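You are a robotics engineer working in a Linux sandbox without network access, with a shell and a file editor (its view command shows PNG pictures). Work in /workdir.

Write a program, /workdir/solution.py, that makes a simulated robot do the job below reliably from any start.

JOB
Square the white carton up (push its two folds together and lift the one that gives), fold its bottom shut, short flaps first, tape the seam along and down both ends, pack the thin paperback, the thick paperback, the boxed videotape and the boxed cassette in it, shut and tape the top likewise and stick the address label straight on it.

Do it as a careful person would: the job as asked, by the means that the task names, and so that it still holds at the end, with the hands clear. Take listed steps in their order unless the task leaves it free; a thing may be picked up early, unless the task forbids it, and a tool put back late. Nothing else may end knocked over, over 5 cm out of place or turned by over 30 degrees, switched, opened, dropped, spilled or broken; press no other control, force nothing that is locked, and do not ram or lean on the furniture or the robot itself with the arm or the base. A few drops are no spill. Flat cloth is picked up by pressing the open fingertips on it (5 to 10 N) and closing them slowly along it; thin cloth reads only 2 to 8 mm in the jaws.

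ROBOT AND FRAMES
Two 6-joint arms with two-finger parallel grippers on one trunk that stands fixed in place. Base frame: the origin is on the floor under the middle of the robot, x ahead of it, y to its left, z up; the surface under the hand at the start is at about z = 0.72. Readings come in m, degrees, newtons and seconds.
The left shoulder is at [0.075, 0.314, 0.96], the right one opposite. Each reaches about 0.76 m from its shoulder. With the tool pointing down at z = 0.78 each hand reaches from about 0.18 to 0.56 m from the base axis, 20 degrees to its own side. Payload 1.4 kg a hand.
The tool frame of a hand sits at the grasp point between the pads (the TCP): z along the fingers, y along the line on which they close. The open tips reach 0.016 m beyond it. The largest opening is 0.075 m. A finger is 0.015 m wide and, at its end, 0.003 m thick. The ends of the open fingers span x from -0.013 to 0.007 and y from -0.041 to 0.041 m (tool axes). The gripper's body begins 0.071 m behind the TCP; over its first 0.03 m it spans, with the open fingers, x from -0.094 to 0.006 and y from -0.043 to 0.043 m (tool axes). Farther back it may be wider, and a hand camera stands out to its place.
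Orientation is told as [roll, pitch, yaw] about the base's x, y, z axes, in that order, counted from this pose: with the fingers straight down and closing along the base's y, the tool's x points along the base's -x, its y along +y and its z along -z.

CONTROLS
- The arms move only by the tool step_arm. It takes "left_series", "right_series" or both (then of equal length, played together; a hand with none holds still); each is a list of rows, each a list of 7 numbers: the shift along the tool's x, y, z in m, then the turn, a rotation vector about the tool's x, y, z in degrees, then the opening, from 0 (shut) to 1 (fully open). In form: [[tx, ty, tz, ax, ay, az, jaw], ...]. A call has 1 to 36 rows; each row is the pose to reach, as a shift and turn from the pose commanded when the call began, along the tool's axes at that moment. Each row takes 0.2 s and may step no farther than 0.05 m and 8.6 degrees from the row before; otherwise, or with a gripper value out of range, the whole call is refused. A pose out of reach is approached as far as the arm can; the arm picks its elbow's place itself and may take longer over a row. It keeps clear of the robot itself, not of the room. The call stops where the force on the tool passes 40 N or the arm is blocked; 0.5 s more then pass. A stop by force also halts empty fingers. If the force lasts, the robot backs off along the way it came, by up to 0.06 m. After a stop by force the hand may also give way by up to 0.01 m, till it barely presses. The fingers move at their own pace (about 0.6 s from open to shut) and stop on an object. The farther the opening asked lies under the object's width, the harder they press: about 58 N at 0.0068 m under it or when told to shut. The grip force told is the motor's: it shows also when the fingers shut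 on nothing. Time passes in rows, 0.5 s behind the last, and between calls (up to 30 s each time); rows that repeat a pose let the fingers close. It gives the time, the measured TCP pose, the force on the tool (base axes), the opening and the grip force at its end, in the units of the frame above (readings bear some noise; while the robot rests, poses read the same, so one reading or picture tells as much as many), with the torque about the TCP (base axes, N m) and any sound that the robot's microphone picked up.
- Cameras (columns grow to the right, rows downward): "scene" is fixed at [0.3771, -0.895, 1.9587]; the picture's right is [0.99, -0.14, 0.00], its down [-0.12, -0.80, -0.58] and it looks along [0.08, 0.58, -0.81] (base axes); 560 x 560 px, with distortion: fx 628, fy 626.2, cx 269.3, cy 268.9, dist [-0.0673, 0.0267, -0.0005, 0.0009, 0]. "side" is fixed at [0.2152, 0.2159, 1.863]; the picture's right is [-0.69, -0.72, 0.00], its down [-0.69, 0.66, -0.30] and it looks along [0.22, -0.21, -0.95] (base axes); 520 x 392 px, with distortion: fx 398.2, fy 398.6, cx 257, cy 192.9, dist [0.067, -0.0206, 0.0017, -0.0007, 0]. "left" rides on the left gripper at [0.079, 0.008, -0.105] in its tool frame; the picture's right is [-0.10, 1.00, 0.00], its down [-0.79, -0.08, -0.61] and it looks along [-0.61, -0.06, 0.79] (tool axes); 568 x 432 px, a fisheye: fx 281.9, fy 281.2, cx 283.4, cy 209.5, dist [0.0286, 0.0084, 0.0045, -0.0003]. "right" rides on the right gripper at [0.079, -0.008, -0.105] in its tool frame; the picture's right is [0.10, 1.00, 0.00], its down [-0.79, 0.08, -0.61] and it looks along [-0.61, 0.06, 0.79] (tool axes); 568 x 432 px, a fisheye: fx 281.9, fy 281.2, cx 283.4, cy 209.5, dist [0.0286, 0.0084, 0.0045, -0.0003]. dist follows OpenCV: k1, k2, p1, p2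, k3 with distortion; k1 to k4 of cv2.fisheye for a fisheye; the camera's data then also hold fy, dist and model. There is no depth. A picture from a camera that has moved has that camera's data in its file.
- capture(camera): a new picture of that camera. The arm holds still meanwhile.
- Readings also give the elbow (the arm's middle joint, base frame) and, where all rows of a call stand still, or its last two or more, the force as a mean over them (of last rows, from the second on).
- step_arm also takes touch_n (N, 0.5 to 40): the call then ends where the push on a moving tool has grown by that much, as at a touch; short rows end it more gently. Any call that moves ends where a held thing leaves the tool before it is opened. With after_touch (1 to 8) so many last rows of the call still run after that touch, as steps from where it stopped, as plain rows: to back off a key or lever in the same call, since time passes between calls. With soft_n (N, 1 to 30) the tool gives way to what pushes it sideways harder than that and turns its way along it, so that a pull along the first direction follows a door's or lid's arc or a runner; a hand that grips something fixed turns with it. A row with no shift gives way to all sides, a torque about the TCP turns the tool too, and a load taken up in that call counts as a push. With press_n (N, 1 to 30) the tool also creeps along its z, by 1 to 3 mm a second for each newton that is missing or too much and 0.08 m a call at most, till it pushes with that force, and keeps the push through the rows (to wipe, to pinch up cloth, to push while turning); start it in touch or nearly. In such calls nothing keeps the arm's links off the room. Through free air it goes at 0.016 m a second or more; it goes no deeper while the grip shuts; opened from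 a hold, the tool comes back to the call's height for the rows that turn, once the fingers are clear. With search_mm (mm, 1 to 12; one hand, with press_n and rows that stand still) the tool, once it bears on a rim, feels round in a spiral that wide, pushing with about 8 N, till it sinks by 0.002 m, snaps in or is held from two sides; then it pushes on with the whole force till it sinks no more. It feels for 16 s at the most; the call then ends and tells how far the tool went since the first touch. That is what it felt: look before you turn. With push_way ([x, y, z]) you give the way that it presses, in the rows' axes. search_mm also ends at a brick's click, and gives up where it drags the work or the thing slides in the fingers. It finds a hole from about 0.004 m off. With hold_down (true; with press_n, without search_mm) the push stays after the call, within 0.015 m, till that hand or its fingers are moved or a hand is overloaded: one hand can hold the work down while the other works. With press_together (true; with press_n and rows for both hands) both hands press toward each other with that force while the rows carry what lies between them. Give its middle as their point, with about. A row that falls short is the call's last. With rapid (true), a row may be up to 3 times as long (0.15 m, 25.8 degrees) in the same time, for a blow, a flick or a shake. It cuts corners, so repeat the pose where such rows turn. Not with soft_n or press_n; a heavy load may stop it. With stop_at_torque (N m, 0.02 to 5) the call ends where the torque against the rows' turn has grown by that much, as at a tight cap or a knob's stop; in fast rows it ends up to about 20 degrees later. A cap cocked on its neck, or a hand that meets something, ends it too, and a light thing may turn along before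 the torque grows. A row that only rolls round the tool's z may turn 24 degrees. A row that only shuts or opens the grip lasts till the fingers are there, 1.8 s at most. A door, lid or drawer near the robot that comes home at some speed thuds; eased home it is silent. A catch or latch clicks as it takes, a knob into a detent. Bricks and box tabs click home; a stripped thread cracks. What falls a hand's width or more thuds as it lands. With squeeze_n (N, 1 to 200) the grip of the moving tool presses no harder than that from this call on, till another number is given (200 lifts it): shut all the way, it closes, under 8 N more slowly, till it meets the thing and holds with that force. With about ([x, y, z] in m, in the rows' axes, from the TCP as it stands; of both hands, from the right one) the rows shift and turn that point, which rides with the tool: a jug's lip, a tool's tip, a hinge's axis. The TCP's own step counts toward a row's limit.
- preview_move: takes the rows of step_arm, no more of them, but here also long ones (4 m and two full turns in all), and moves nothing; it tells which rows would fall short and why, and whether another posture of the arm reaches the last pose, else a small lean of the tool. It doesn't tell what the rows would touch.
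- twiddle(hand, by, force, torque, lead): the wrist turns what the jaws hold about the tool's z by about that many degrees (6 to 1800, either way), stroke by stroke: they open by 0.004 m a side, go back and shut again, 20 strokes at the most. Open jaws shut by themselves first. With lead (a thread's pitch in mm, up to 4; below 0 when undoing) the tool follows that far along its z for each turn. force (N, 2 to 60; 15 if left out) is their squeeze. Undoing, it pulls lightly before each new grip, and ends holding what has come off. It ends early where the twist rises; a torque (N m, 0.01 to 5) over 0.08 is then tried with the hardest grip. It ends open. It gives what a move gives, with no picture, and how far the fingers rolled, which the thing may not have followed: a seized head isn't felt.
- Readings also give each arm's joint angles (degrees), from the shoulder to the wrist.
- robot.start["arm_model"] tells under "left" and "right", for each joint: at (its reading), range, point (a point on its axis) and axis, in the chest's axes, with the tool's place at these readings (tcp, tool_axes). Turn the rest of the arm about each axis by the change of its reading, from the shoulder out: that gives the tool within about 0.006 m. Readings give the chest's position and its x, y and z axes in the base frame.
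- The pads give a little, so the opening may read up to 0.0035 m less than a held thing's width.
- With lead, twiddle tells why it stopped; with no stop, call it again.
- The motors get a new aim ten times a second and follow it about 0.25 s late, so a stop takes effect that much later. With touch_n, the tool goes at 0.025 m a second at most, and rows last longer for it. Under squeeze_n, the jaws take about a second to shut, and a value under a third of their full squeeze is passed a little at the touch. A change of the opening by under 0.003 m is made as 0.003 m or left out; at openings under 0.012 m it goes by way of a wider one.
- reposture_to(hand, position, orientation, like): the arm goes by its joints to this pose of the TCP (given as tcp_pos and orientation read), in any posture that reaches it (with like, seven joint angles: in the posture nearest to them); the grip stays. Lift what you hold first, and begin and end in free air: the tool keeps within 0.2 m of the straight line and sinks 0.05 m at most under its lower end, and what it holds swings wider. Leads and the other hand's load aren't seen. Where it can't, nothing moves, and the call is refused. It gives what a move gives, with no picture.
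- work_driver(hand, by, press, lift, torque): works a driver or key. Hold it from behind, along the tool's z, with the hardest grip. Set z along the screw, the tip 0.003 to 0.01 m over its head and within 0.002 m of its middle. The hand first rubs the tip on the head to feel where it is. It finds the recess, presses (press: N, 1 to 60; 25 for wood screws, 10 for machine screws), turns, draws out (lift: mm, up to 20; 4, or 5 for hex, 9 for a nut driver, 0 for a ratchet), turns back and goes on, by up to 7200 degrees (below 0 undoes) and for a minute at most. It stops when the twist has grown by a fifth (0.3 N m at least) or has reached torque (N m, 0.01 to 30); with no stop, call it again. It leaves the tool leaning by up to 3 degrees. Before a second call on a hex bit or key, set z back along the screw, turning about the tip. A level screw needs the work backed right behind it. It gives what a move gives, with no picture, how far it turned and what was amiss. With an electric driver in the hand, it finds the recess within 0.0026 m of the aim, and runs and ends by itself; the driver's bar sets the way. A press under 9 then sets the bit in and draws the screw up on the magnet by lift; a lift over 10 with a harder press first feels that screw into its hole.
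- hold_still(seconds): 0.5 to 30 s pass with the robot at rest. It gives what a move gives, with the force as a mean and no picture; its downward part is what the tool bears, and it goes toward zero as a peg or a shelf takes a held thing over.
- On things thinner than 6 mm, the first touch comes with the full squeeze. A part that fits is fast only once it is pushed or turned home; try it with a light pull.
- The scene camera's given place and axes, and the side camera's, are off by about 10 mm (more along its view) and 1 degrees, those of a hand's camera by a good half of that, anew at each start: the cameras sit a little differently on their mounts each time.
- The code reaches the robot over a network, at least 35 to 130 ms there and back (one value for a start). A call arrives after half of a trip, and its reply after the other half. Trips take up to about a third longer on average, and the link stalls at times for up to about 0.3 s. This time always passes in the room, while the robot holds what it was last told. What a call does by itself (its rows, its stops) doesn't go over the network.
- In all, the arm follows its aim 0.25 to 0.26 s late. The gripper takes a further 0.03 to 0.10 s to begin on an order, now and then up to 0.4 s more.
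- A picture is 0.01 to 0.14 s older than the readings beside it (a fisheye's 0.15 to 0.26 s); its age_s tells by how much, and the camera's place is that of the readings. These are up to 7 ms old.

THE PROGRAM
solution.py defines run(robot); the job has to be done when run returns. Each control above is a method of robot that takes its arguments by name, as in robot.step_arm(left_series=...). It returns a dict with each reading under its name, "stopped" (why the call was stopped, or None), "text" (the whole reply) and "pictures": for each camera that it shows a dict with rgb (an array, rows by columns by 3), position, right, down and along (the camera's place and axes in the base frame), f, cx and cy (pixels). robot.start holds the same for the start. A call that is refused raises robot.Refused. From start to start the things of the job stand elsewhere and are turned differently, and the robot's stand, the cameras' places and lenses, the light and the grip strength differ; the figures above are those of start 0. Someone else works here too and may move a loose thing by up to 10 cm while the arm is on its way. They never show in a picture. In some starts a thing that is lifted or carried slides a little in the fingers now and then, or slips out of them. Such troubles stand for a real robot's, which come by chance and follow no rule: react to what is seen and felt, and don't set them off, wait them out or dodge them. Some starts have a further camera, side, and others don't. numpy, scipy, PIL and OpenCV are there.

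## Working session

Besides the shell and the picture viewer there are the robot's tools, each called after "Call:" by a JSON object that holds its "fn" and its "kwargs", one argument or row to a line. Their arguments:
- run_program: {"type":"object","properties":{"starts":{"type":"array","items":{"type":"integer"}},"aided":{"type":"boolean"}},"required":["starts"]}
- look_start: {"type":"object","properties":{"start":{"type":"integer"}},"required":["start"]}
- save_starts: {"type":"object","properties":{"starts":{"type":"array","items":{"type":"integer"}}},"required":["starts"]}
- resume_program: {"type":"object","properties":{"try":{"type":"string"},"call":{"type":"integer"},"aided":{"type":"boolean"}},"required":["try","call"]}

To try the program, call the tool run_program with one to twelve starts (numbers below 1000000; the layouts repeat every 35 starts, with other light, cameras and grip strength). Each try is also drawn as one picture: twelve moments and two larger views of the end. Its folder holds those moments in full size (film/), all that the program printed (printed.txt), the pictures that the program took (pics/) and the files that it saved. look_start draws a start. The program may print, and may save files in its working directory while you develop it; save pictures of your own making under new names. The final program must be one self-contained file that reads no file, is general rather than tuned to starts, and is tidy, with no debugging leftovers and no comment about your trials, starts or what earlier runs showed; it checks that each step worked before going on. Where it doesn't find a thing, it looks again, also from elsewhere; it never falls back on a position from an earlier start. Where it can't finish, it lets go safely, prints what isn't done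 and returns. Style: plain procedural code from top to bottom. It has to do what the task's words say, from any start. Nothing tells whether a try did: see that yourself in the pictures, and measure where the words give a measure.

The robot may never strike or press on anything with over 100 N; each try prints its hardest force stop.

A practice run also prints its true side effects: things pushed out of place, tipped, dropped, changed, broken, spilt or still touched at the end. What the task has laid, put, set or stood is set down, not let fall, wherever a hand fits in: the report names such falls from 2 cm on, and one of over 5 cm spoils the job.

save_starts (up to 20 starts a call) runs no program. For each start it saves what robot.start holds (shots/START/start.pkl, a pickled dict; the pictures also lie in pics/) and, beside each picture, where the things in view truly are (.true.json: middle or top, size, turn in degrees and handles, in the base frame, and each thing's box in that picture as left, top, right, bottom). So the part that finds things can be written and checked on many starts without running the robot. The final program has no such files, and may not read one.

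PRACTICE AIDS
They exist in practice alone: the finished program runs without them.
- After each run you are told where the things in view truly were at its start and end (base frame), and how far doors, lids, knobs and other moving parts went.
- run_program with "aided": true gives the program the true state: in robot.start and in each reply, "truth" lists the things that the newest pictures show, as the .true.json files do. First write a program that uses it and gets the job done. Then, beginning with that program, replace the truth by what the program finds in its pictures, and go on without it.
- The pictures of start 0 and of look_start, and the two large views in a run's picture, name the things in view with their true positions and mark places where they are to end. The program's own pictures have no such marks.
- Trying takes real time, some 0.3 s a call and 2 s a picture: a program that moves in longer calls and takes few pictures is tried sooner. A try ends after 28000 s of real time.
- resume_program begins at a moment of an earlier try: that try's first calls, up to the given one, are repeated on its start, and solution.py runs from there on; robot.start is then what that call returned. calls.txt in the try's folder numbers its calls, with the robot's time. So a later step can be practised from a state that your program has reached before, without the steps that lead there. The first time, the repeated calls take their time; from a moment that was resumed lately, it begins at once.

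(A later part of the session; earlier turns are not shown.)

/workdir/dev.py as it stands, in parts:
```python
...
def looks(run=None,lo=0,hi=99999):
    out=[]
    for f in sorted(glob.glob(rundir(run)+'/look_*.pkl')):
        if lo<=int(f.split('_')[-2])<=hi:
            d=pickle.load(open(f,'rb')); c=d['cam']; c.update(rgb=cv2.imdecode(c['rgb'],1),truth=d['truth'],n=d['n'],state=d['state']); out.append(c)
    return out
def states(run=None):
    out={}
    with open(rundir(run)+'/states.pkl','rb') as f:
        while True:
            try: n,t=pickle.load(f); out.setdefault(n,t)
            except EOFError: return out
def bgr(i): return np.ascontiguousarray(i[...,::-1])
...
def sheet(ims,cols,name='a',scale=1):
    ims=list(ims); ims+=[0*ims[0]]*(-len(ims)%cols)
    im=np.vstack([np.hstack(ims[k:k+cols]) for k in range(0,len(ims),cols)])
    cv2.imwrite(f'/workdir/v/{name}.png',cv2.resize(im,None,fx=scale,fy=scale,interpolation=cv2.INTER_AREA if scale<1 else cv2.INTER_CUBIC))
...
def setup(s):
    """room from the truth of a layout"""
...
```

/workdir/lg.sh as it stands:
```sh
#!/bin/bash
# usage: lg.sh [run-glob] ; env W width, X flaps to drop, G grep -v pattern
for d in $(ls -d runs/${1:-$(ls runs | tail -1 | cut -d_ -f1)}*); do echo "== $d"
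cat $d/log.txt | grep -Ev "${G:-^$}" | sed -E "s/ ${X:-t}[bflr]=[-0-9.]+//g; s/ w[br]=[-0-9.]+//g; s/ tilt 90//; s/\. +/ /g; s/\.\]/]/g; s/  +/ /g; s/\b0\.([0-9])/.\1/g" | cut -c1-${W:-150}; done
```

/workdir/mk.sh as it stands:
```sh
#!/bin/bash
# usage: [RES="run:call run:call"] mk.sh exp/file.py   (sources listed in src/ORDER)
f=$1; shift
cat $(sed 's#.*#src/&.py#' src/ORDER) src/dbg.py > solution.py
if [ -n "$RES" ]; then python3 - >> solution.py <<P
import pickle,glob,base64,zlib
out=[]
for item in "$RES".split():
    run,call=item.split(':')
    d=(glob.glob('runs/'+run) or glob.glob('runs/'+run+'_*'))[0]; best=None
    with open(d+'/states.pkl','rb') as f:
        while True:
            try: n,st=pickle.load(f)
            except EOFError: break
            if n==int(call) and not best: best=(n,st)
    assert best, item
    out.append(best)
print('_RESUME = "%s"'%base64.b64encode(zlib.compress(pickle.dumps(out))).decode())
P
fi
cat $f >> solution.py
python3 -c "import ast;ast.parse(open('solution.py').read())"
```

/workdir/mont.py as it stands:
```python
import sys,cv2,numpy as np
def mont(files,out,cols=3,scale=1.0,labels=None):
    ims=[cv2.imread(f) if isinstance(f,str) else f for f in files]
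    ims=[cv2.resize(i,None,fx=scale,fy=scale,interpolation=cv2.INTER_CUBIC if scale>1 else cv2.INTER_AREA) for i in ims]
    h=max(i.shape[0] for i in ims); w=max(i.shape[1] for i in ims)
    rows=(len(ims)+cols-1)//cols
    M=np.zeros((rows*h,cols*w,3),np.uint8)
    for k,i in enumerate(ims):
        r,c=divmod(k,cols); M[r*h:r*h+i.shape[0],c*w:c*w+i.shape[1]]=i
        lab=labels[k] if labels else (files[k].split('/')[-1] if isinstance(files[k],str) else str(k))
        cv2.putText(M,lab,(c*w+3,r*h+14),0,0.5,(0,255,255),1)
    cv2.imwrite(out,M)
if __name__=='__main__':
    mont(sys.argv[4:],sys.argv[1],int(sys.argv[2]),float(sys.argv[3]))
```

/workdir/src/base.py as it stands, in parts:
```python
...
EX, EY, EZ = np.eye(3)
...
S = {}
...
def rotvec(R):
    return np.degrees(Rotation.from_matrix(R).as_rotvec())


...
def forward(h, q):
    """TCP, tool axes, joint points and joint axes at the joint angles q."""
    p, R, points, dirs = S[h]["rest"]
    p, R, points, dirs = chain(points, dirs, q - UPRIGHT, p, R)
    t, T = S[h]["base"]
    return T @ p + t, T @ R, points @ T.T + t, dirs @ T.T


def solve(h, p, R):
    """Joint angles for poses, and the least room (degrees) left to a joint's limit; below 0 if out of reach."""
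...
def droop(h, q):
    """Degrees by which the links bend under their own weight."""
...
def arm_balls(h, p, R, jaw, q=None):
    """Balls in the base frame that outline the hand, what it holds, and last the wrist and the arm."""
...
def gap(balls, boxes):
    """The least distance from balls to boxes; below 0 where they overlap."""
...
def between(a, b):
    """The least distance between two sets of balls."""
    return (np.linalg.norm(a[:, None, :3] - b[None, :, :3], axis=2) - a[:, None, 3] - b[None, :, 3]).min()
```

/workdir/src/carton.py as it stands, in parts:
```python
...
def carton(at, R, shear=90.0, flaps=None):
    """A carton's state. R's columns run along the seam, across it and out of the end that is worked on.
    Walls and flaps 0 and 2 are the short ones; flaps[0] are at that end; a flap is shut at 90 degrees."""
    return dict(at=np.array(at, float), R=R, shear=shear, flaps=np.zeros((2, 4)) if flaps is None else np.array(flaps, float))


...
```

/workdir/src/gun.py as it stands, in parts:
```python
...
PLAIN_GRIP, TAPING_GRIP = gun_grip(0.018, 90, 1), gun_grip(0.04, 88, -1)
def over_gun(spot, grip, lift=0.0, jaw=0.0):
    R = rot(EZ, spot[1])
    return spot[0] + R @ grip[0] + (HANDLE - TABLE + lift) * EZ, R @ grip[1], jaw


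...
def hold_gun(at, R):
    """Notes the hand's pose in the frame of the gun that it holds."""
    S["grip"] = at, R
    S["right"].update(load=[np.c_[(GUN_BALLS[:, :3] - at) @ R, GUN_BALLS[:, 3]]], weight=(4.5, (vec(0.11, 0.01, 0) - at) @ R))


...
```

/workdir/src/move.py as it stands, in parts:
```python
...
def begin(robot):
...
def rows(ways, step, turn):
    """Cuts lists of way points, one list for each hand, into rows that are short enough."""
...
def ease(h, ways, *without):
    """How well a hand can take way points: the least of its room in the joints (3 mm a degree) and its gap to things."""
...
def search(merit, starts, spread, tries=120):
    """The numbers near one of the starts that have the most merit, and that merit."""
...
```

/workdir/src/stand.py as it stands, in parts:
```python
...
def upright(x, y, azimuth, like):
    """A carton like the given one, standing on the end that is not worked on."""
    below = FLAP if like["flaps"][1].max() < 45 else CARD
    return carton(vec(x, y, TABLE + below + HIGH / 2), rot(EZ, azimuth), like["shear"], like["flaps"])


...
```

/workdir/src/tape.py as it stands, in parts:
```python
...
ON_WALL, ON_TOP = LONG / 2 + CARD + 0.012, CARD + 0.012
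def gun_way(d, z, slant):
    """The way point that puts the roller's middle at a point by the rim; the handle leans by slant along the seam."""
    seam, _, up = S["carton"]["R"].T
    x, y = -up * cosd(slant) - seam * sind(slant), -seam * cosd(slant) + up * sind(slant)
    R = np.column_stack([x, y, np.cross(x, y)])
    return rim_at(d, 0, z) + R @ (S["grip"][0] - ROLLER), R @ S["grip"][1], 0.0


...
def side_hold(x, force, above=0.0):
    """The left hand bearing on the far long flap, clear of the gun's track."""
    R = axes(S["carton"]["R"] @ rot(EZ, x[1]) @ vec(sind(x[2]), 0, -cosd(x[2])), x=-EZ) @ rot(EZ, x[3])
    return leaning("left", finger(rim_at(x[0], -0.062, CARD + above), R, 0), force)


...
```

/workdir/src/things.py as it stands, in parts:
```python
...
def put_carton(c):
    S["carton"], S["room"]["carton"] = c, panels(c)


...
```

```bash
cd /workdir && W=190 ./lg.sh 092 | grep -v "^\[s\]" ; cat > /tmp/a.py <<'E'
exec(open('/workdir/dev.py').read())
L=[c for c in looks('092',85,120) if c['name']=='scene'][:8]
sheet([cv2.resize(bgr(c['rgb'])[130:400,110:380],None,fx=1.3,fy=1.3) for c in L],4)
E
rm -f v/a.png; python3 /tmp/a.py
```

```text
== runs/092_start3
 stand [ .0283 40.2309 29.5374] .0242 [ .44 -.03 .858] 130.0 .0132
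 width .008
 T s t=145.6: C[.393, -.164, .755] yaw -101.0 tilt 17; bb=-15.3 bf=.1 bl=-0 br=-0 wl=91.5
 l p=[ .3301 -.1163 .9495] err=[ 6 -3 8] rerr=[-1 -4 -0] F=[ .2 -.8 -2.6] w=.0027 q=[ 65 14 126 -26 98 -63]
 T s t=147.0: C[.388, -.137, .782] yaw -98.0 tilt 28; bb=-11.7 bf=.1 bl=-0 br=-0 wl=93.9
 l p=[ .3615 -.0897 .9833] err=[ 7 -3 9] rerr=[-1 -4 0] F=[-.4 -.7 -1.7] w=.0027 q=[ 57 9 119 -8 91 -60]
 T s t=148.3: C[.383, -.11, .808] yaw -94.0 tilt 40; bb=-8.3 bf=.1 bl=-0 br=-0 wl=94.5
 l p=[ .3908 -.065 1.0066] err=[ 7 -1 7] rerr=[-1 -3 0] F=[-1.6 1.4 -1.3] w=.0027 q=[ 51 8 108 8 85 -56]
 T s t=149.4: C[.378, -.08, .828] yaw -88.0 tilt 51; bb=-5.6 bf=.1 bl=-0 br=-0 wl=91.1
 l p=[ .4176 -.044 1.0188] err=[5 0 5] rerr=[-0 -2 0] F=[-3.4 3.7 -1.8] w=.0027 q=[ 45 12 97 21 82 -51]
 T s t=150.6: C[.383, -.069, .84] yaw -81.0 tilt 59; bb=-5.8 bf=.1 bl=-0 br=-0 wl=90.7
 l p=[ .443 -.0242 1.0221] err=[4 0 4] rerr=[ 0 -2 -0] F=[-4 4 -3.1] w=.0027 q=[ 41 17 87 31 80 -46]
 T s t=151.7: C[.396, -.065, .846] yaw -72.0 tilt 66; bb=-5.7 bf=.1 bl=-0 br=-0 wl=90.4
 l p=[ .4698 -.005 1.0201] err=[ 9 -1 8] rerr=[ 0 -3 -0] F=[-4.2 3.6 -1.5] w=.0027 q=[ 36 21 79 36 79 -39]
 T s t=152.8: C[.414, -.064, .848] yaw -64.0 tilt 72; bb=-4.7 bf=.1 bl=-0 br=-0 wl=91.4
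 l p=[.4908 .0196 1.0095] err=[15 2 13] rerr=[ 1 -6 -2] F=[.2 1.4 6.1] w=.0027 q=[ 32 24 78 36 79 -32]
 T s t=154.3: C[.409, -.082, .862] yaw -49.0 tilt 89; bb=2.1 bf=.1 bl=-0 br=-0 wl=89.6
 l p=[.5049 .0378 .9899] err=[24 -2 19] rerr=[-0 -8 -1] F=[.7 .5 2.2] w=.0029 q=[ 29 23 84 28 79 -20]
 T s t=155.2: C[.405, -.082, .862] yaw -49.0; bb=2.1 bf=.1 bl=-0 br=-0 wl=87.9
 l p=[.4935 .0352 .9796] err=[13 -4 13] rerr=[-2 -4 1] F=[ 2.9 -.4 6.5] w=.0027 q=[ 29 23 85 29 77 -16]
 [stood] t=163.2 n=120 at [452 -28 858] az 131.1 sh 88 fl [ 1 1 0 -3] seen .80 | err [-1 -1 -1] -.4 | b-2 f0 l-0 l87 r-0
```

View /workdir/v/a.png

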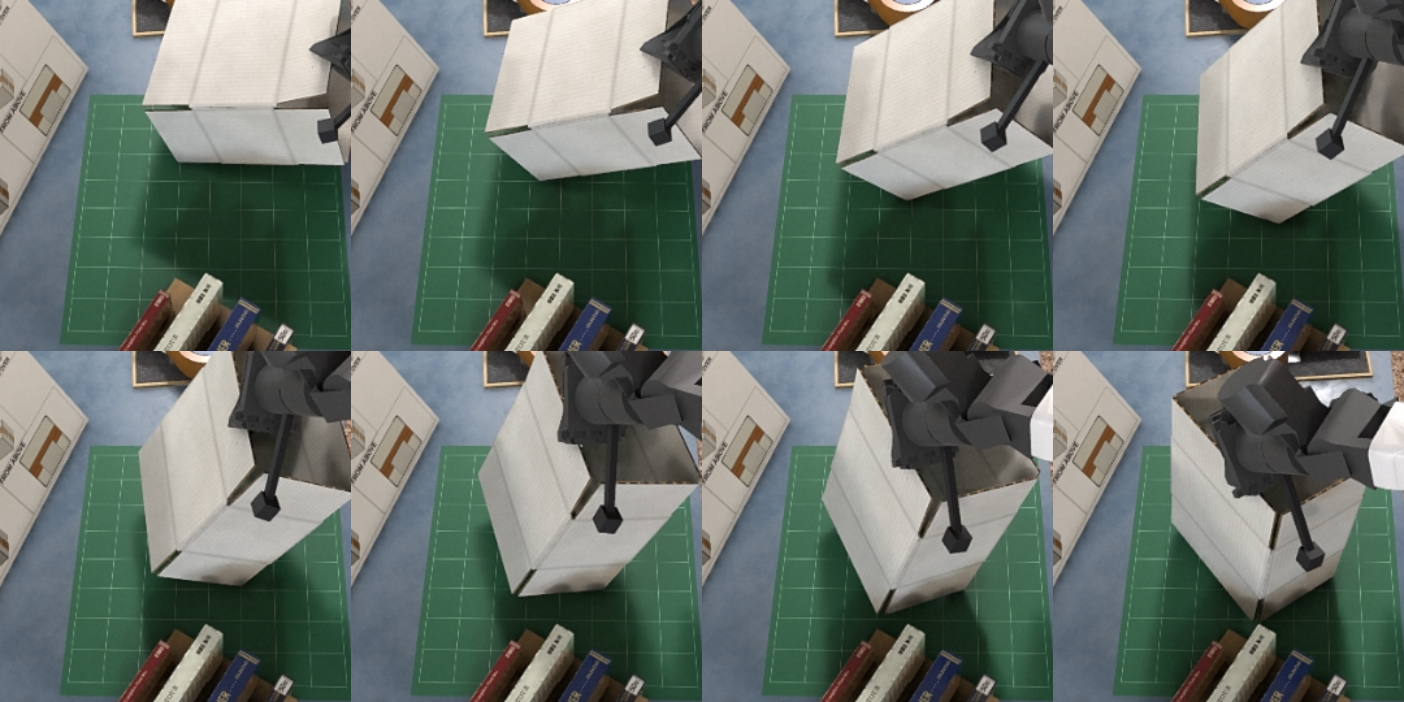

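```bash
cd /workdir && cat > /tmp/a.py <<'E'
exec(open('/workdir/dev.py').read())
log=lambda *a:None
setup(9); 
for k in list(S['room']):
    if k not in ('table','trunk'): del S['room'][k]
S['grip']=TAPING_GRIP
track=[(-0.145,-0.055,-64),(-ON_WALL,0.003,-62),(-0.102,0.033,0),(0.015,ON_TOP,3),(0.11,ON_TOP,20),(0.138,0.022,48),(0.14,-0.014,64),(ON_WALL,-0.055,64),(0.15,-0.05,30)]
for below,name in ((0,'on flaps'),(90,'on bottom')):
  like=carton((0,0,0),np.eye(3),90,[[90]*4,[below]*4])
  for az in (115,122,130,138):
    print(name,az)
    for x in (0.40,0.42,0.44,0.46,0.48):
        out=[]
        for y in (-0.08,-0.06,-0.04,-0.02,0,0.02):
            put_carton(upright(x,y,az,like))
            r=[]
            for t in track:
                p,R,_=gun_way(*t); q,room=solve('right',p,R)
                lo,hi=S['right']['range'].T; j=np.minimum(q-lo,hi-q)
                r.append((float(room),len(r),'e' if room<j.min()-1e-6 else j.argmin()+1))
            a=min(r); out.append(f"{a[0]:4.0f}@{a[1]}q{a[2]}")
        print('  ',x,*out)
E
python3 /tmp/a.py; cat /tmp/rooms.py | head -40
```

```text
on flaps 115
   0.4   18@0q4   17@0q4   15@0q4   14@0q4   13@0q4   12@0q4
   0.42   21@0q4   19@0q4   18@0q4   17@0q4   16@0q4   15@0q4
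   0.44   24@0q4   22@0q4   21@0q4   20@0q4   19@0q4   18@0q4
   0.46   27@0q4   25@0q4   24@0q4   23@0q4   22@0q4   17@6qe
   0.48   30@0q4   28@0q4   27@0q4   26@0q4   25@0q4   14@6qe
on flaps 122
   0.4   25@0q4   24@0q4   22@0q4   21@0q4   20@0q4   20@0q4
   0.42   28@0q4   27@0q4   26@0q4   24@0q4   24@0q4   23@0q4
   0.44   31@0q4   30@0q4   29@0q4   28@0q4   27@0q4   26@0q4
   0.46   32@7q4   33@0q4   32@0q4   31@0q4   30@0q4   29@0q4
   0.48   33@7q4   35@7q4   36@0q4   35@0q4   34@0q4   33@0q4
on flaps 130
   0.4   26@7q4   28@7q4   30@0q5   30@0q4   29@0q4   28@0q4
   0.42   26@7q4   28@7q4   30@7q4   33@7q4   33@0q4   32@0q4
   0.44   26@7q4   28@7q4   30@7q4   33@7q4   36@7q4   36@0q4
   0.46   26@7q4   28@7q4   31@7q4   33@7q4   36@7q4   38@0q5
   0.48   26@0qe   29@7q4   31@7q4   34@7q4   36@0qe   37@0qe
on flaps 138
   0.4   21@7q4   23@7q4   25@7q4   27@7q4   29@7q4   32@7q4
   0.42   21@7q4   23@7q4   25@7q4   27@7q4   29@7q4   32@7q4
   0.44   21@7q4   23@7q4   25@7q4   27@7q4   29@7q4   32@7q4
   0.46    8@0qe   12@0qe   15@0qe   18@0qe   19@0qe   21@0qe
   0.48  -23@0qe  -16@0qe   -5@0qe   -0@0qe    3@0qe    5@0qe
on bottom 115
   0.4    7@0q4    5@0q4    4@0q4    2@0q4    1@0q4   -0@0q4
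   0.42   10@0q4    9@0q4    7@0q4    6@0q4    4@0q4    3@0q4
   0.44   14@0q4   12@0q4   11@0q4    9@0q4    8@0q4    7@0q4
   0.46   17@0q4   16@0q4   14@0q4   13@0q4   12@0q4   11@0q4
   0.48   21@0q4   19@0q4   18@0q4   17@0q4   16@0q4   15@0q4
on bottom 122
   0.4   15@0q4   14@0q4   12@0q4   11@0q4   10@0q4    9@0q4
   0.42   19@7q4   17@0q4   16@0q4   15@0q4   14@0q4   13@0q4
   0.44   19@7q4   21@0q4   20@0q4   18@0q4   17@0q4   17@0q4
   0.46   19@7q4   23@7q4   24@0q4   22@0q4   21@0q4   20@0q4
   0.48   20@7q4   23@7q4   27@7q4   26@0q4   25@0q4   25@0q4
on bottom 130
   0.4   11@7q4   14@7q4   17@7q4   20@7q4   20@0q4   19@0q4
   0.42   11@7q4   14@7q4   17@7q4   21@7q4   24@7q4   23@0q4
   0.44   11@7q4   14@7q4   17@7q4   21@7q4   24@7q4   28@0q4
   0.46   11@7q4   15@7q4   18@7q4   21@7q4   24@7q4   28@7q4
   0.48   12@7q4   15@7q4   18@7q4   22@7q4   25@7q4   29@7q4
on bottom 138
   0.4    3@7q4    6@7q4    9@7q4   12@7q4   16@7q4   19@7q4
   0.42    3@7q4    6@7q4    9@7q4   12@7q4   16@7q4   19@7q4
   0.44    3@7q4    6@7q4    9@7q4   12@7q4   16@7q4   19@7q4
   0.46    0@0qe    5@0qe    9@0qe   12@0qe   14@0qe   16@0qe
   0.48  -29@0qe  -25@0qe  -22@0qe  -14@0qe   -7@0qe   -4@0qe
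exec(open('/workdir/dev.py').read())
st=states('085_start1'); S.update(st[480+20]); 
for h in HANDS: S[h].update(load=[],weight=None)
hold_gun(*TAPING_GRIP); S['right'].update(load=[])
T=[box((-0.04,0,0.66),(0.4,0.9,0.4))]
def room(h,ways):
    r=min(float(solve(h,w[0],w[1])[1]) for w in ways)
    n=len(hand_balls(0.3))+len(WRIST)+5
    g=min(gap(arm_balls(h,w[0],w[1],0.3)[:n],T) for w in ways)
    return f"{r:3.0f}"+('!' if g<0.005 else ' ')
def stages():
    R=S['carton']['R']
    def G(d,z,s,a=0,u=0): return leaning("right",gun_way(d,z,s),R@vec(a,0,u),rim_at(d,0,z))
    def push(angle, force, clear=0.0):
        way = finger(on_flap(0, angle, np.interp(angle, (30, 60, 100), (0.06, 0.056, 0.048)), 0, clear), tilted(0, np.interp(angle, (30, 95), (42, 55)), 0), 0)
        return leaning("left", way, -force * flap(S["carton"], 0, angle)[3])
    bear=leaning("left", finger(on_flap(0, 106, 0.044), tilted(0, 74, 0), 0), -13 * EZ, rim_at(0.105))
    return [room('right',[short_pinch(0,a) for a in (0,50)]+[short_pinch(0,0,0.125)]),room('right',[short_pinch(2,a) for a in (0,50)]+[short_pinch(2,0,0.125)]),
      room('left',[push(20,0,0.025),push(100,6),bear]),
      room('left',[long_pinch(3,a) for a in (0,54,76)]+[long_pinch(3,44,0.4,0.17),long_pinch(3,0,0.4,0.165)]),
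      room('left',[pinch(1,a,72,0.104,0.057,0) for a in (0,54,76)]+[pinch(1,a,72,0.17,0.057,0) for a in (0,44)]),
      room('left',[on_both(44,0*EZ,0.055,0.15),on_both(90,-18*EZ),on_both(90,0*EZ,0.035,0.13)]),
      room('right',[G(-0.175,-0.045,-64),G(-ON_WALL,-0.055,-64,4),G(-ON_WALL,0.003,-62,3.5)]),
      room('right',[G(-0.1,0.033,0),G(0.11,ON_TOP,20,0,-4)]),
      room('right',[G(0.14,-0.014,64),G(ON_WALL,-0.055,64,-4),G(ON_WALL,-0.055,28,-3)])]
print('          sh0 sh2 push l3  l1  both far top near')
for z in (0.785,0.858):
  for x in (0.44,0.46,0.48):
    for az in (124,129,134):
      o=[]
      for y in (-0.035,0.015):
        put_carton(carton((x,y,z),rot(EZ,az),90,[[88,0,88,36],[0]*4])); o.append(''.join(stages()))
      print(z,x,az,' | '.join(o))
print('pack')
for x in (0.44,0.46,0.48):
  for az in (124,129,134,139):
    o=[]
    for y in (-0.035,0.015):
      put_carton(carton((x,y,0.7865),rot(EZ,az),90,[[0]*4,[90]*4])); r=''
      for name in ITEMS:
```

```bash
cd /workdir && for s in 4 5; do W=150 G="~~|see gun" ./lg.sh 091_start$s | grep -m1 -A13 "side hold" | grep -v mark; done
```

```text
 side hold [ .1423 159.5491 64.1531 -83.3864] .0026
 [hold] t=343.9 n=229 at [462 -16 856] az 126.3 sh 90 fl [90 86 90 83] seen 1.00 | err [-2 -0 -3] .3 | b90 f90 l90 l90 r90
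 l tip [155 -73 -33] err [0 2 3] rerr [ 1 0 -0] F [ 0 -0 1] w .0
 R 231 [60 16 12 0 -4] is [66 4 14] [68 10 17] beta 11 trim [ 1 3 -5] carton [2 0 3] -54.0
 R 233 [110 16 20 0 -4] is [117 13 -0] [119 19 3] beta 20 trim [-4 -5 -5] carton [-8 1 3] -54.0
 R 236 [140 -14 64 0 0] is [134 -0 -18] [135 4 -14] beta 65 trim [ 0 -3 -2] carton [-8 1 3] -54.0
 R 238 [126 -14 64 -4 0] is [103 10 -4] [107 13 -0] beta 70 trim [ 0 -9 -10] carton [-21 2 3] -54.0
 R 240 [126 -35 64 -4 0] is [101 6 -27] [104 7 -24] beta 70 trim [ 0 -13 -15] carton [-24 2 3] -54.0
 R 242 [126 -55 64 -4 0] is [100 2 -51] [104 5 -49] beta 70 trim [ 0 -15 -18] carton [-24 2 3] -54.0
 R 244 [126 -55 28 -3 0] is [ 93 -8 -67] [ 95 -6 -63] beta 35 trim [ 0 -9 -10] carton [-38 2 3] -56.0
 R 247 [-40 80 0 0 0] is [-42 -9 74] [-40 -5 78] beta 0 trim [ 2 -4 -5] carton [-38 2 3] -56.0
 [off] t=396.1 n=259 at [485 -51 857] az 124.8 sh 90 fl [90 84 90 80] seen .83 | err [-1 -0 -2] .8 | b90 f90 l90 l90 r90
 side hold [ .1301 159.5491 68.847 -90.4017] .0009
 [hold] t=402.8 n=256 at [454 -22 856] az 127.6 sh 90 fl [90 88 90 87] seen .99 | err [ 1 -1 -3] .5 | b90 f90 l90 l90 r90
 l tip [138 -70 -32] err [1 4 3] rerr [ 1 1 -0] F [-0 0 1] w .0
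 R 258 [60 16 12 0 -4] is [69 -0 15] [70 6 18] beta 11 trim [-0 3 -5] carton [-1 1 3] -53.0
 R 260 [110 16 20 0 -4] is [113 14 -0] [115 20 2] beta 20 trim [-3 -5 -5] carton [-10 2 3] -52.0
 R 263 [140 -14 64 0 0] is [136 -2 -14] [138 -0 -13] beta 64 trim [-0 -1 -5] carton [-10 2 3] -52.0
 R 265 [126 -14 64 -4 0] is [103 9 -7] [107 12 -6] beta 70 trim [ -0 -7 -10] carton [-21 2 3] -52.0
 R 267 [126 -35 64 -4 0] is [ 99 5 -29] [104 9 -28] beta 70 trim [ -0 -11 -14] carton [-24 2 3] -53.0
 R 269 [126 -55 64 -4 0] is [ 99 3 -51] [104 6 -50] beta 70 trim [ -0 -13 -17] carton [-25 2 3] -53.0
 R 271 [126 -55 28 -3 0] is [ 89 -8 -63] [ 97 -6 -61] beta 34 trim [ -0 -7 -11] carton [-38 2 2] -54.0
 R 274 [-40 80 0 0 0] is [-44 -11 72] [-39 -6 77] beta 0 trim [ 2 -1 -5] carton [-38 2 2] -54.0
 [off] t=449.2 n=285 at [480 -52 857] az 126.8 sh 90 fl [90 87 90 87] seen .82 | err [ 1 -1 -2] -.3 | b90 f90 l90 l90 r90
```

```bash
cd /workdir && cat > /tmp/a.py <<'E'
exec(open('/workdir/dev.py').read())
log=lambda *a:None
setup(9); 
for k in list(S['room']):
    if k not in ('table','trunk'): del S['room'][k]
hold_gun(*TAPING_GRIP)
rng=np.random.default_rng(0)
def run(x0,y0,az,below,sl=62):
    put_carton(upright(x0,y0,az,carton((0,0,0),np.eye(3),90,[[90]*4,[below]*4])))
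    track = ((0.02, ON_TOP, 5), (0.11, ON_TOP, 25), (0.14, 0.02, 45), (0.14, 0, sl), (ON_WALL, -0.055, sl), (ON_WALL, -0.055, 30))
    guns=[arm_balls("right", *gun_way(*point))[::2] for point in track]
    gun = np.vstack(guns)
    def merit(x):
        if not(-0.1<x[0]<0.09 and 5<x[2]<78): return -1
        ways = [side_hold(x, 0 * EZ), side_hold(x, -14 * EZ)]
        e=ease("left", ways, "carton")
        if e<0: return e-0.1
        return min(min(between(arm_balls("left", *way)[::2], gun) for way in ways), e)
    starts=[(rng.uniform(-0.1,0.09),rng.uniform(30,230),rng.uniform(10,75),rng.uniform(-180,180)) for _ in range(150)]
    x,m=search(merit,starts,(0.02,12,6,15),200)
    a=arm_balls("left", *side_hold(x,0*EZ))
    D=[np.linalg.norm(a[:,None,:3]-g[None,:,:3],axis=2)-a[:,None,3]-g[None,:,3] for g in guns]
    k=np.argmin([d.min() for d in D]); i,j=np.unravel_index(D[k].argmin(),D[k].shape)
    print(x0,y0,az,below,sl,np.round(x,3),round(m,3),'step',k,'left ball',i-len(a),'right ball',2*j-2*len(guns[k]),np.round(solve('left',*side_hold(x,0*EZ)[:2])[0]))
for a in ((0.44,-0.03,130,0),(0.43,0.0,129,0),(0.47,-0.016,130,0),(0.44,-0.03,122,0),(0.44,-0.03,130,90),(0.44,-0.03,130,0,52)): run(*a)
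E
time python3 /tmp/a.py
```

```text
0.44 -0.03 130 0 62 [  0.089 158.933  70.939 -68.699] 0.017 step 4 left ball -20 right ball -34 [  8.  20. 125. -17.  33.  36.]
0.43 0.0 129 0 62 [   0.089  168.703   53.549 -139.567] -0.007 step 2 left ball -20 right ball -38 [  6.  11. 131.   2.  48.  97.]
0.47 -0.016 130 0 62 [  0.09  147.901  54.306 187.837] 0.016 step 3 left ball -4 right ball -54 [  5.  28. 106.  28.  38. 104.]
0.44 -0.03 122 0 62 [  0.09  162.125  72.276 -74.31 ] -0.001 step 4 left ball -20 right ball -34 [  7.  26. 116. -10.  27.  36.]
0.44 -0.03 130 90 62 [   0.09   148.566   54.918 -145.32 ] 0.023 step 2 left ball -20 right ball -34 [  8.  35. 115.   9.  38.  82.]
0.44 -0.03 130 0 52 [  0.089 145.303  72.972 -38.851] 0.023 step 2 left ball -12 right ball -48 [  8.  24. 111.   7.  22. -11.]
real	0m5.600s
user	0m5.179s
sys	0m0.604s
```

```bash
cd /workdir && cat > exp/t1.py <<'E'

def prev(ways):
    h = "right"; m = S[h]
    p0, R0 = forward(h, m["sent"])[:2]; series = []; info = []
    for p, R, jaw in rows({h: ways}, 0.008, 3)[h]:
        q = solve(h, p, R)[0]; sent = q - m["offset"] - droop(h, q)
        p, R = forward(h, sent)[:2]
        series.append(np.r_[R0.T @ (p - p0), rotvec(R0.T @ R), 0].tolist())
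        load = m["load"]
        out = []
        for lq in (S["left"]["sent"], S["left"]["read"]):
            a = arm_balls("left", *forward("left", lq)[:2], 0, lq); m["load"] = []
            b = arm_balls(h, p, R, 0.3, sent); m["load"] = load
            D = np.linalg.norm(a[:, None, :3] - b[None, :, :3], axis=2) - a[:, None, 3] - b[None, :, 3]
            i, j = np.unravel_index(D.argmin(), D.shape); out += [round(D.min() * 1000), i - len(a), j - len(b)]
        info.append(out + [round(1000 * between(a, arm_balls(h, p, R, 0.3, sent)))])
    r = S["robot"].preview_move(right_series=series[:36])
    log(r["text"][:900]); log(list(enumerate(info, 1)))

def run(robot):
    robot = begin(robot)
    prev([gun_way(*s) for s in ((0.112, 0.028, 24), (0.138, 0.022, 48), (0.14, -0.014, 64), (ON_WALL, -0.055, 64))])
E
sed -i 's/out += \[round(D.min() \* 1000), i - len(a), j - len(b)\]/out += [round(D.min() * 1000), int(i - len(a)), int(j - len(b))]/' exp/t1.py
RES="091_start6:277 091_start0:297" ./mk.sh exp/t1.py
```

```text
(no output)
```

Call:
{"fn": "resume_program", "kwargs": {
  "try": "091_start6",
  "call": 277
}}

```text
start 6: the program ran to its end; ended at 428 s after 1 calls; force stops 0; side effects: post gun is still touched; post carton back bottom is still touched; picture: runs/093_start6/film.png
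truly, at the start (base frame, m): white carton middle [0.381, 0.2, 0.722], turned 13.0 degrees; thin paperback middle [0.46, 0.446, 0.782], turned 126.0 degrees; white carton inside top [0.393, 0.145, 0.798], turned 13.0 degrees; thick paperback middle [0.427, 0.491, 0.783], turned 126.0 degrees; boxed videotape middle [0.392, 0.539, 0.78], turned 126.0 degrees; boxed cassette middle [0.36, 0.582, 0.763], turned 126.0 degrees; address label middle [0.381, -0.376, 0.803], turned -79.0 degrees; label feeder middle [0.407, -0.371, 0.765], turned -79.0 degrees; blue tape gun middle [0.415, -0.224, 0.757], turned 13.0 degrees; taping board middle [0.431, -0.296, 0.724], turned -79.0 degrees; order rack middle [0.411, 0.513, 0.735], turned 126.0 degrees; orange t-shirt middle [0.741, -0.402, 0.752], its own corners (two of the hem, then the upper outer ends) [[0.745, -0.481, 0.721], [0.737, -0.409, 0.721], [0.839, -0.353, 0.721], [0.664, -0.457, 0.721]], the middle of its top edge [0.763, -0.318, 0.725], 20% lying open; white carton left top flap middle [0.326, 0.288, 0.728], turned to 0.0 degrees (shut 90.0, open 0.0); white carton front top flap middle [0.359, 0.299, 0.722], turned to 0.0 degrees (shut 90.0, open 0.0); white carton left bottom flap middle [0.368, 0.098, 0.728], turned to 0.0 degrees (shut 90.0, open 0.0); white carton front bottom flap middle [0.403, 0.101, 0.722], turned to 0.0 degrees (shut 90.0, open 0.0)
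truly, at the end (base frame, m): white carton middle [0.366, -0.048, 0.859], turned -51.0 degrees; thin paperback middle [0.461, 0.446, 0.782], turned 135.0 degrees; white carton inside top [0.426, 0.001, 0.916], turned -51.0 degrees; thick paperback middle [0.427, 0.491, 0.783], turned 135.0 degrees; boxed videotape middle [0.392, 0.539, 0.78], turned 135.0 degrees; boxed cassette middle [0.361, 0.582, 0.763], turned 135.0 degrees; address label middle [0.381, -0.376, 0.803], turned -79.0 degrees; white carton left bottom flap middle [0.379, 0.058, 0.918], turned to 90.0 degrees (shut 90.0, open 0.0); blue tape gun middle [0.355, 0.084, 1.086], turned -48.0 degrees; white carton left wall middle [0.355, 0.087, 0.859], turned to 89.9 degrees (shut 90.0, open 0.0); white carton back bottom flap middle [0.456, 0.025, 0.922], turned to 90.2 degrees (shut 90.0, open 0.0); white carton back wall middle [0.485, 0.049, 0.859], turned to 90.1 degrees (shut 90.0, open 0.0); white carton front bottom flap middle [0.396, -0.024, 0.922], turned to 90.3 degrees (shut 90.0, open 0.0); white carton left top flap middle [0.355, 0.087, 0.761], turned to -0.0 degrees (shut 90.0, open 0.0); white carton right bottom flap middle [0.472, -0.056, 0.918], turned to 90.0 degrees (shut 90.0, open 0.0); white carton back top flap middle [0.485, 0.049, 0.758], turned to 0.5 degrees (shut 90.0, open 0.0)
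truly, parts that move: white carton left top flap turns from 90 (shut) to 0 (open) degrees: 0 at the start, 0 to 0 on the way, -0 at the end; white carton front top flap turns from 90 (shut) to 0 (open) degrees: 0 at the start, -0.6 to 4.4 on the way, 1.1 at the end; white carton left bottom flap turns from 90 (shut) to 0 (open) degrees: 0 at the start, -0.4 to 104.6 on the way, 90 at the end; white carton front bottom flap turns from 90 (shut) to 0 (open) degrees: 0 at the start, -3.3 to 90.3 on the way, 90.3 at the end; white carton left wall turns from 90 (shut) to 0 (open) degrees: 2 at the start, 2 to 135 on the way, 89.9 at the end; white carton back wall turns from 90 (shut) to 0 (open) degrees: 178 at the start, 45 to 178 on the way, 90.1 at the end; white carton back top flap turns from 90 (shut) to 0 (open) degrees: 0 at the start, -0.3 to 2.7 on the way, 0.5 at the end; white carton back bottom flap turns from 90 (shut) to 0 (open) degrees: 0 at the start, -9.8 to 90.3 on the way, 90.2 at the end
```

```bash
cd /workdir && W=1500 ./lg.sh
```

```text
== runs/093_start6
right hand would fall short: row 28, 29, 30, 31 (row 28: the arm would meet the other arm; short by .003 m and 1.0 degrees; another posture of the arm reaches the last pose)
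[(1, [109, -9, -59, 99, -20, -85, 39]), (2, [107, -9, -59, 103, -20, -82, 37]), (3, [106, -9, -59, 105, -9, -59, 37]), (4, [105, -9, -59, 104, -9, -59, 36]), (5, [104, -9, -59, 103, -9, -59, 37]), (6, [97, -9, -59, 96, -9, -59, 36]), (7, [90, -9, -59, 89, -9, -59, 35]), (8, [83, -12, -35, 82, -9, -59, 35]), (9, [75, -12, -35, 75, -12, -35, 34]), (10, [68, -12, -35, 67, -12, -35, 32]), (11, [60, -12, -35, 60, -12, -35, 28]), (12, [54, -13, -35, 53, -12, -35, 24]), (13, [47, -13, -35, 47, -12, -35, 20]), (14, [41, -13, -35, 42, -12, -35, 16]), (15, [36, -13, -35, 37, -10, -58, 11]), (16, [31, -10, -58, 32, -10, -58, 6]), (17, [26, -10, -58, 27, -10, -58, -4]), (18, [21, -10, -59, 22, -10, -58, -13]), (19, [17, -10, -59, 18, -10, -59, -21]), (20, [12, -3, -35, 13, -3, -35, -24]), (21, [8, -3, -35, 10, -3, -35, -24]), (22, [5, -3, -35, 7, -3, -35, -22]), (23, [5, -3, -35, 6, -3, -35, -19]), (24, [0, -4, -35, 2, -4, -35, -22]), (25, [-4, -4, -35, -3, -4, -35, -28]), (26, [-7, -4, -35, -6, -4, -35, -33]), (27, [-8, -4, -35, -7, -4, -35, -38]), (28, [-9, -5, -35, -7, -5, -35, -43]), (29, [-14, -5, -35, -13, -5, -35, -45]), (30, [-18, -5, -35, -17, -5, -35, -43]), (31, [-14, -5, -35, -13, -5, -35, -42]), (32, [-9, -5, -35, -8, -5, -35, -41]), (33, [-4, -5, -35, -3, -5, -35, -44]), (34, [0, -6, -35, 1, -6, -35, -48]), (35, [2, -6, -35, 2, -6, -35, -42]), (36, [4, -6, -35, 5, -6, -35, -35])]
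```

```bash
cd /workdir && cat > /tmp/a.py <<'E'
exec(open('/workdir/dev.py').read())
log=lambda *a:None
setup(9); 
for k in list(S['room']):
    if k not in ('table','trunk'): del S['room'][k]
hold_gun(*TAPING_GRIP)
rng=np.random.default_rng(0)
sl=56
track = ((0.02, ON_TOP, 5), (0.11, ON_TOP, 20), (0.138, 0.022, 42), (0.14, -0.014, sl), (ON_WALL, -0.055, sl), (ON_WALL, -0.055, 30))
def prep(x0,y0,az,below):
    c=upright(x0,y0,az,carton((0,0,0),np.eye(3),90,[[90]*4,[below]*4])); put_carton(c)
    return c,np.vstack([arm_balls("right", *gun_way(*point))[::2] for point in track])
def merit1(x,c,gun):
    S['carton']=c; S['room']['carton']=[]
    if not(-0.1<x[0]<0.09 and 5<x[2]<72): return -1
    ways = [side_hold(x, 0 * EZ), side_hold(x, -14 * EZ)]
    e=ease("left", ways, "carton")
    if e<0: return e-0.1
    return min(between(arm_balls("left", *ways[0])[::2], gun), e*2)
P=[prep(*a,b) for a in ((0.45,-0.04,133),(0.45,-0.01,134),(0.44,-0.03,131)) for b in (0,90)]
holds=[]
for r in (-40,-80,-140,185):
    x,m=search(lambda x:np.mean([merit1(x,*p) for p in P])-1e-5*abs(x[3]-r),[(0.085,a,l,r) for a in (140,160) for l in (45,60,70)],(0.005,8,6,10),80)
    print(np.round(x,3),round(m,3)); holds.append(x)
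for b in (0,90):
 for az in (129,133,137):
  for x0 in (0.43,0.45,0.47):
    o=[]
    for y0 in (-0.05,-0.03,-0.01,0.01):
        p=prep(x0,y0,az,b); r=min(float(solve('right',*gun_way(*t)[:2])[1]) for t in track+((-0.145,-0.055,-64),))
        o.append(' '.join(f"{1000*max(-0.099,merit1(x,*p)):3.0f}" for x in holds)+f" r{r:3.0f}")
    print(b,az,x0,' | '.join(o))
E
time python3 /tmp/a.py
```

```text
[  0.088 145.729  71.28  -53.051] 0.035
[  0.084 150.384  68.157 -78.786] 0.034
[   0.081  147.12    56.793 -164.299] 0.035
[  0.085 145.89   57.073 189.136] 0.035
0 129 0.43  36  35  37  36 r 31 |  26  26  26  26 r 33 |  11  11  11  11 r 34 |  -3  -3  -3  -2 r 33
0 129 0.45  36  35  34  34 r 31 |  25  25  26  26 r 33 |  13  13  14  14 r 36 |   1   2   3   3 r 37
0 129 0.47  34  32  30  30 r 32 |  21  22  22  23 r 34 |   8   9  10  11 r 36 |  -4  -3  -2  -1 r 38
0 133 0.43  36  35  37  17 r 28 |  36  35  37  36 r 31 |  27  27  27  27 r 33 |  11  11  11  11 r 35
0 133 0.45  36  35  37  24 r 29 |  36  35  37  36 r 31 |  30  30  30  31 r 33 |  15  15  15  16 r 35
0 133 0.47  36  35  37  29 r 26 |  36  35  35  35 r 29 |  30  31  31  32 r 31 |  18  18  18  19 r 32
0 137 0.43  36  35   3 -99 r 26 |  36  35  32   1 r 28 |  36  35  37  35 r 30 |  30  30  30  30 r 32
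0 137 0.45  36  35   9 -99 r 24 |  36  35  37   6 r 26 |  36  35  37  36 r 28 |  32  32  32  32 r 30
0 137 0.47  36  35  14 -99 r 10 |  36  35  37  11 r 13 |  36  35  37  36 r 16 |  36  35  36  36 r 18
90 129 0.43  36  35  37  36 r 20 |  24  24  24  24 r 23 |  10   9  10  10 r 25 |  -4  -4  -4  -3 r 24
90 129 0.45  36  35  37  36 r 20 |  26  26  26  27 r 23 |  12  12  12  13 r 26 |  -1  -1  -1  -0 r 29
90 129 0.47  36  35  36  36 r 20 |  29  28  28  30 r 23 |  18  18  18  19 r 26 |   6   6   6   7 r 30
90 133 0.43  36  35  37  17 r 16 |  36  35  37  36 r 19 |  29  29  29  29 r 22 |  14  14  14  15 r 25
90 133 0.45  36  35  37  24 r 16 |  36  35  37  36 r 19 |  29  28  28  29 r 22 |  14  14  14  15 r 25
90 133 0.47  36  35  37  29 r 17 |  36  35  37  36 r 20 |  32  31  31  32 r 23 |  17  17  17  18 r 26
90 137 0.43  36  35   3 -99 r 13 |  36  35  32   1 r 15 |  36  35  37  35 r 18 |  29  28  28  29 r 21
90 137 0.45  36  35   9 -99 r 13 |  36  35  37   6 r 16 |  36  35  37  36 r 19 |  34  33  33  34 r 22
90 137 0.47  36  35  14 -99 r  4 |  36  35  37  11 r  7 |  36  35  37  36 r 10 |  35  34  34  35 r 12
real	0m6.945s
user	0m6.788s
sys	0m0.106s
```

```bash
cd /workdir && sed -e 's/\[long_pinch(3,a) for a in (0,54,76)\]+\[long_pinch(3,44,0.4,0.17),long_pinch(3,0,0.4,0.165)\]/[pinch(3,a,70,0.104,0.058,0) for a in (0,54,78)]+[pinch(3,a,70,0.172,0.058,0) for a in (0,44)]/' -e 's/for x in (0.44,0.46,0.48)/for x in (0.425,0.445,0.465)/' -e 's/for az in (124,129,134):/for az in (130,134,138):/' -e 's/(124,129,134,139)/(130,134,138)/' -e 's/,64)/,56)/g; s/,64,/,56,/g' -e 's/(-0.035,0.015)/(-0.035,0.005)/' /tmp/rooms.py > /tmp/rooms2.py && python3 /tmp/rooms2.py
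```

```text
          sh0 sh2 push l3  l1  both far top near
0.785 0.425 130  39  44  23 -16! -5! 23  21  44  22  |  39  40  18 -25! -6! 20  19  51  28 
0.785 0.425 134  37  42  22 -14! -9! 22  26  40  18  |  39  37  16 -23!-11! 18  24  48  24 
0.785 0.425 138  35  38  22 -11!-12! 22  22  37  14  |  37  33  16 -20!-15! 17  26  45  20 
0.785 0.445 130  38  39  27 -13! -1  27  25  45  22  |  35  33  22 -21! -2  23  23  51  28 
0.785 0.445 134  36  35  26 -11! -4! 25  25  42  18  |  38  29  21 -19! -6! 21  29  50  24 
0.785 0.445 138  34  31  25  -9! -7! 25   7  39  14  |  36  24  20 -17!-10! 20  13  47  20 
0.785 0.465 130  38  31  31 -10   3  31  28  48  22  |  29  24  26 -17!  3  27  28  51  28 
0.785 0.465 134  36  26  30  -8! -0  29  12  44  18  |  33  19  25 -16! -1  25  17  51  24 
0.785 0.465 138  34  21  29  -6! -3! 28 -24  42  15  |  36  13  24 -14! -5! 24  -9  49  20 
0.858 0.425 130  29  24  25   6  14  34  30  56  36  |  15  17  20   2  13  31  28  60  38 
0.858 0.425 134  31  20  24   8  12  33  28  53  34  |  20  12  19   3  10  30  32  60  38 
0.858 0.425 138  32  14  24  10  10  33  26  50  31  |  24   5  18   5   8  29  30  56  35 
0.858 0.445 130  26  15  28   8  17  37  31  58  36  |   8   5  24   4  16  35  32  63  41 
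0.858 0.445 134  29   8  28   9  15  36  28  54  34  |  14  -4  23   5  13  33  32  60  38 
0.858 0.445 138  31   0  27  11  12  36  13  49  31  |  19 -22  22   6  11  32  18  55  35 
0.858 0.465 130  20   1  32  10  20  41  31  58  36  |  -2 -22  28   6  18  38  35  64  41 
0.858 0.465 134  24 -14  31  11  17  39  16  53  34  |   6 -28  27   6  17  36  22  59  38 
0.858 0.465 138  27 -26  31  12  15  38 -12  49  31  |  12 -34  26   8  14  35   0  55  35 
pack
0.425 130  15  18  17  20  17  20  32  40  |  27  29  29  32  29  32  43  48 
0.425 134  17  20  17  20  16  20  32  40  |  28  31  29  32  29  32  43  49 
0.425 138  18  21  17  20  16  19  33  40  |  29  32  29  32  29  32  44  49 
0.445 130   5   9   8  12   8  12  23  34  |  19  22  22  25  22  25  36  42 
0.445 134   7  10   8  12   7  11  24  34  |  20  23  22  25  22  25  36  43 
0.445 138   8  12   8  11   6  11  25  35  |  22  24  22  25  22  25  37  44 
0.465 130 -21  -8  -7  -1  -8  -1  13  26  |   9  12  14  17  13  17  28  36 
0.465 134 -12  -4  -7  -1  -9  -1  14  27  |  11  14  14  17  14  17  28  37 
0.465 138  -8  -2  -7  -1 -11  -2  15  28  |  13  16  14  17  13  17  29  38 
```

```bash
cd /workdir && W=150 G="^   L |~~" ./lg.sh 091_start2 | grep -E "find rack|hover|gripped|inside" ; cat > /tmp/a.py <<'E'
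exec(open('/workdir/dev.py').read())
st=states('091_start2')
for n in range(257,266):
    s=st[n]; print(n,s['last']['time'],s['right']['p'],s['right']['aim'][0],s['right']['width'],s['right']['force'],np.round(s['right']['q']))
for c in looks('091_start2',255,270):
    g=c['truth'].get('blue tape gun'); print(c['n'],c['name'],g['fresh'],g['handles'],g['yaw'],g['tilt'],c['state']['gun'])
print(st[260]['label'],c['truth']['label feeder'])
S.update(st[260]); 
for z in (0.1,0.04,0.02,0):
  w=over_gun(S['gun'],TAPING_GRIP,z,0.64); print(z,{k:round(gap(arm_balls('right',*w),b),3) for k,b in S['room'].items() if k in('label','carton','gun')},solve('right',*w[:2]))
E
python3 /tmp/a.py
```

```text
 find rack [.38 .393] -177.5 .49
 find rack [.351 .393] -177.8 .67
 hover thin paperback [-26 -2 0] -.5 .3578
 find rack [.35 .393] -177.8 .67
 hover thin paperback [ 4 -4 0] .75 .4208
 gripped thin paperback .0198 [-2 -0 1] [ 0 0 -0]
 inside [-12 -29 -68] 0 .7733
 hover thick paperback [-1 -1 0] .75 .4529
 gripped thick paperback .0297 [-3 -1 1] [ 0 0 -0]
 inside [-10 -28 -67] 2 .3732
 find rack [.359 .392] -178.2 .43
 hover boxed videotape [11 -1 0] 1.0 .3974
 gripped boxed videotape .0268 [ 0 -0 1] [ 0 -0 -0]
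 inside [-14 1 -70] 4 .5484
 hover boxed cassette [ 5 -2 0] .75 .401
 gripped boxed cassette .0163 [ 1 -0 -0] [ 0 -0 -0]
 inside [-41 64 -87] 2 .7389
257 399.8 [ 0.4609 -0.2974  0.7952] [ 0.464  -0.2986  0.793 ] 0.0477 [0.6 0.5 2.7] [   8.   27.  123.   14.   93. -109.]
258 400.6 [ 0.4512 -0.2982  0.7866] [ 0.4594 -0.2994  0.7903] 0.0477 [ 3.8  0.9 -2.4] [   9.   27.  126.   11.   94. -108.]
259 401.4 [ 0.4524 -0.3003  0.7896] [ 0.4635 -0.2994  0.7955] 0.0477 [ 3.4 -0.1 -2.4] [   9.   25.  131.    3.   95. -108.]
260 402.1 [ 0.4607 -0.2978  0.7944] [ 0.4654 -0.2975  0.7975] 0.0477 [ 0.  -0.5 -2.6] [   9.   25.  131.    2.   95. -108.]
261 403.7 [ 0.497  -0.3098  0.7888] [ 0.4642 -0.298   0.753 ] 0.0473 [-8.6  4.  33.4] [   9.   33.  120.    7.  101. -110.]
262 404.8 [ 0.5011 -0.3088  0.7924] [ 0.5011 -0.3088  0.7924] 0.0475 [-6.1  2.3 11.6] [   9.   33.  122.    2.  102. -110.]
263 406.0 [ 0.4953 -0.3101  0.7857] [ 0.5011 -0.3088  0.7924] 0.0 [-3.8 -0.1  2.9] [   9.   34.  120.    6.  101. -110.]
264 408.6 [ 0.5021 -0.3093  0.8597] [ 0.5011 -0.3088  0.8724] 0.0451 [-0.2  0.4 -2.2] [   9.   24.  113.   23.  101. -111.]
265 410.5 [ 0.4554 -0.2991  0.843 ] [ 0.4603 -0.2981  0.853 ] 0.075 [-4.3  0.1  0.1] [   8.   22.  115.   32.   93. -109.]
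255 side True [[0.443, -0.265, 0.757]] -62.0 0 (array([ 0.4441, -0.2575,  0.72  ]), np.float64(-62.36396765942861))
256 right True [[0.443, -0.265, 0.757]] -62.0 0 (array([ 0.4441, -0.2575,  0.72  ]), np.float64(-62.36396765942861))
266 scene True [[0.476, -0.284, 0.757]] -62.0 0 (array([ 0.4421, -0.2625,  0.72  ]), -62.86396765942861)
267 side True [[0.476, -0.284, 0.757]] -62.0 0 (array([ 0.4421, -0.2625,  0.72  ]), -62.86396765942861)
268 right True [[0.476, -0.284, 0.757]] -62.0 0 (array([ 0.4421, -0.2625,  0.72  ]), -62.86396765942861)
270 scene True [[0.476, -0.284, 0.757]] -62.0 0 (array([ 0.4731, -0.2815,  0.72  ]), -63.11396765942861)
(array([ 0.344, -0.394,  0.72 ]), 0.25) {'name': 'label feeder', 'centre': [0.371, -0.398, 0.765], 'size': [0.12, 0.118, 0.075], 'yaw': -90.0, 'tilt': 0, 'foot_top_z': [0.728, 0.803], 'fresh': True}
0.1 {'carton': np.float64(0.022), 'label': np.float64(0.041), 'gun': np.float64(0.051)} (array([   7.5153,   29.6039,   98.4952,   52.3745,   91.5713, -109.6338]), array(3.3692))
0.04 {'carton': np.float64(0.019), 'label': np.float64(0.018), 'gun': np.float64(-0.0)} (array([   7.5642,   35.9266,  103.8119,   40.7364,   91.5709, -109.5849]), array(3.4181))
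0.02 {'carton': np.float64(0.019), 'label': np.float64(0.015), 'gun': np.float64(-0.0)} (array([   7.5806,   38.5185,  104.8932,   37.0638,   91.5707, -109.5686]), array(3.4345))
0 {'carton': np.float64(0.019), 'label': np.float64(0.012), 'gun': np.float64(-0.0)} (array([   7.597 ,   41.3252,  105.6304,   33.5203,   91.5706, -109.5522]), array(3.4509))
```

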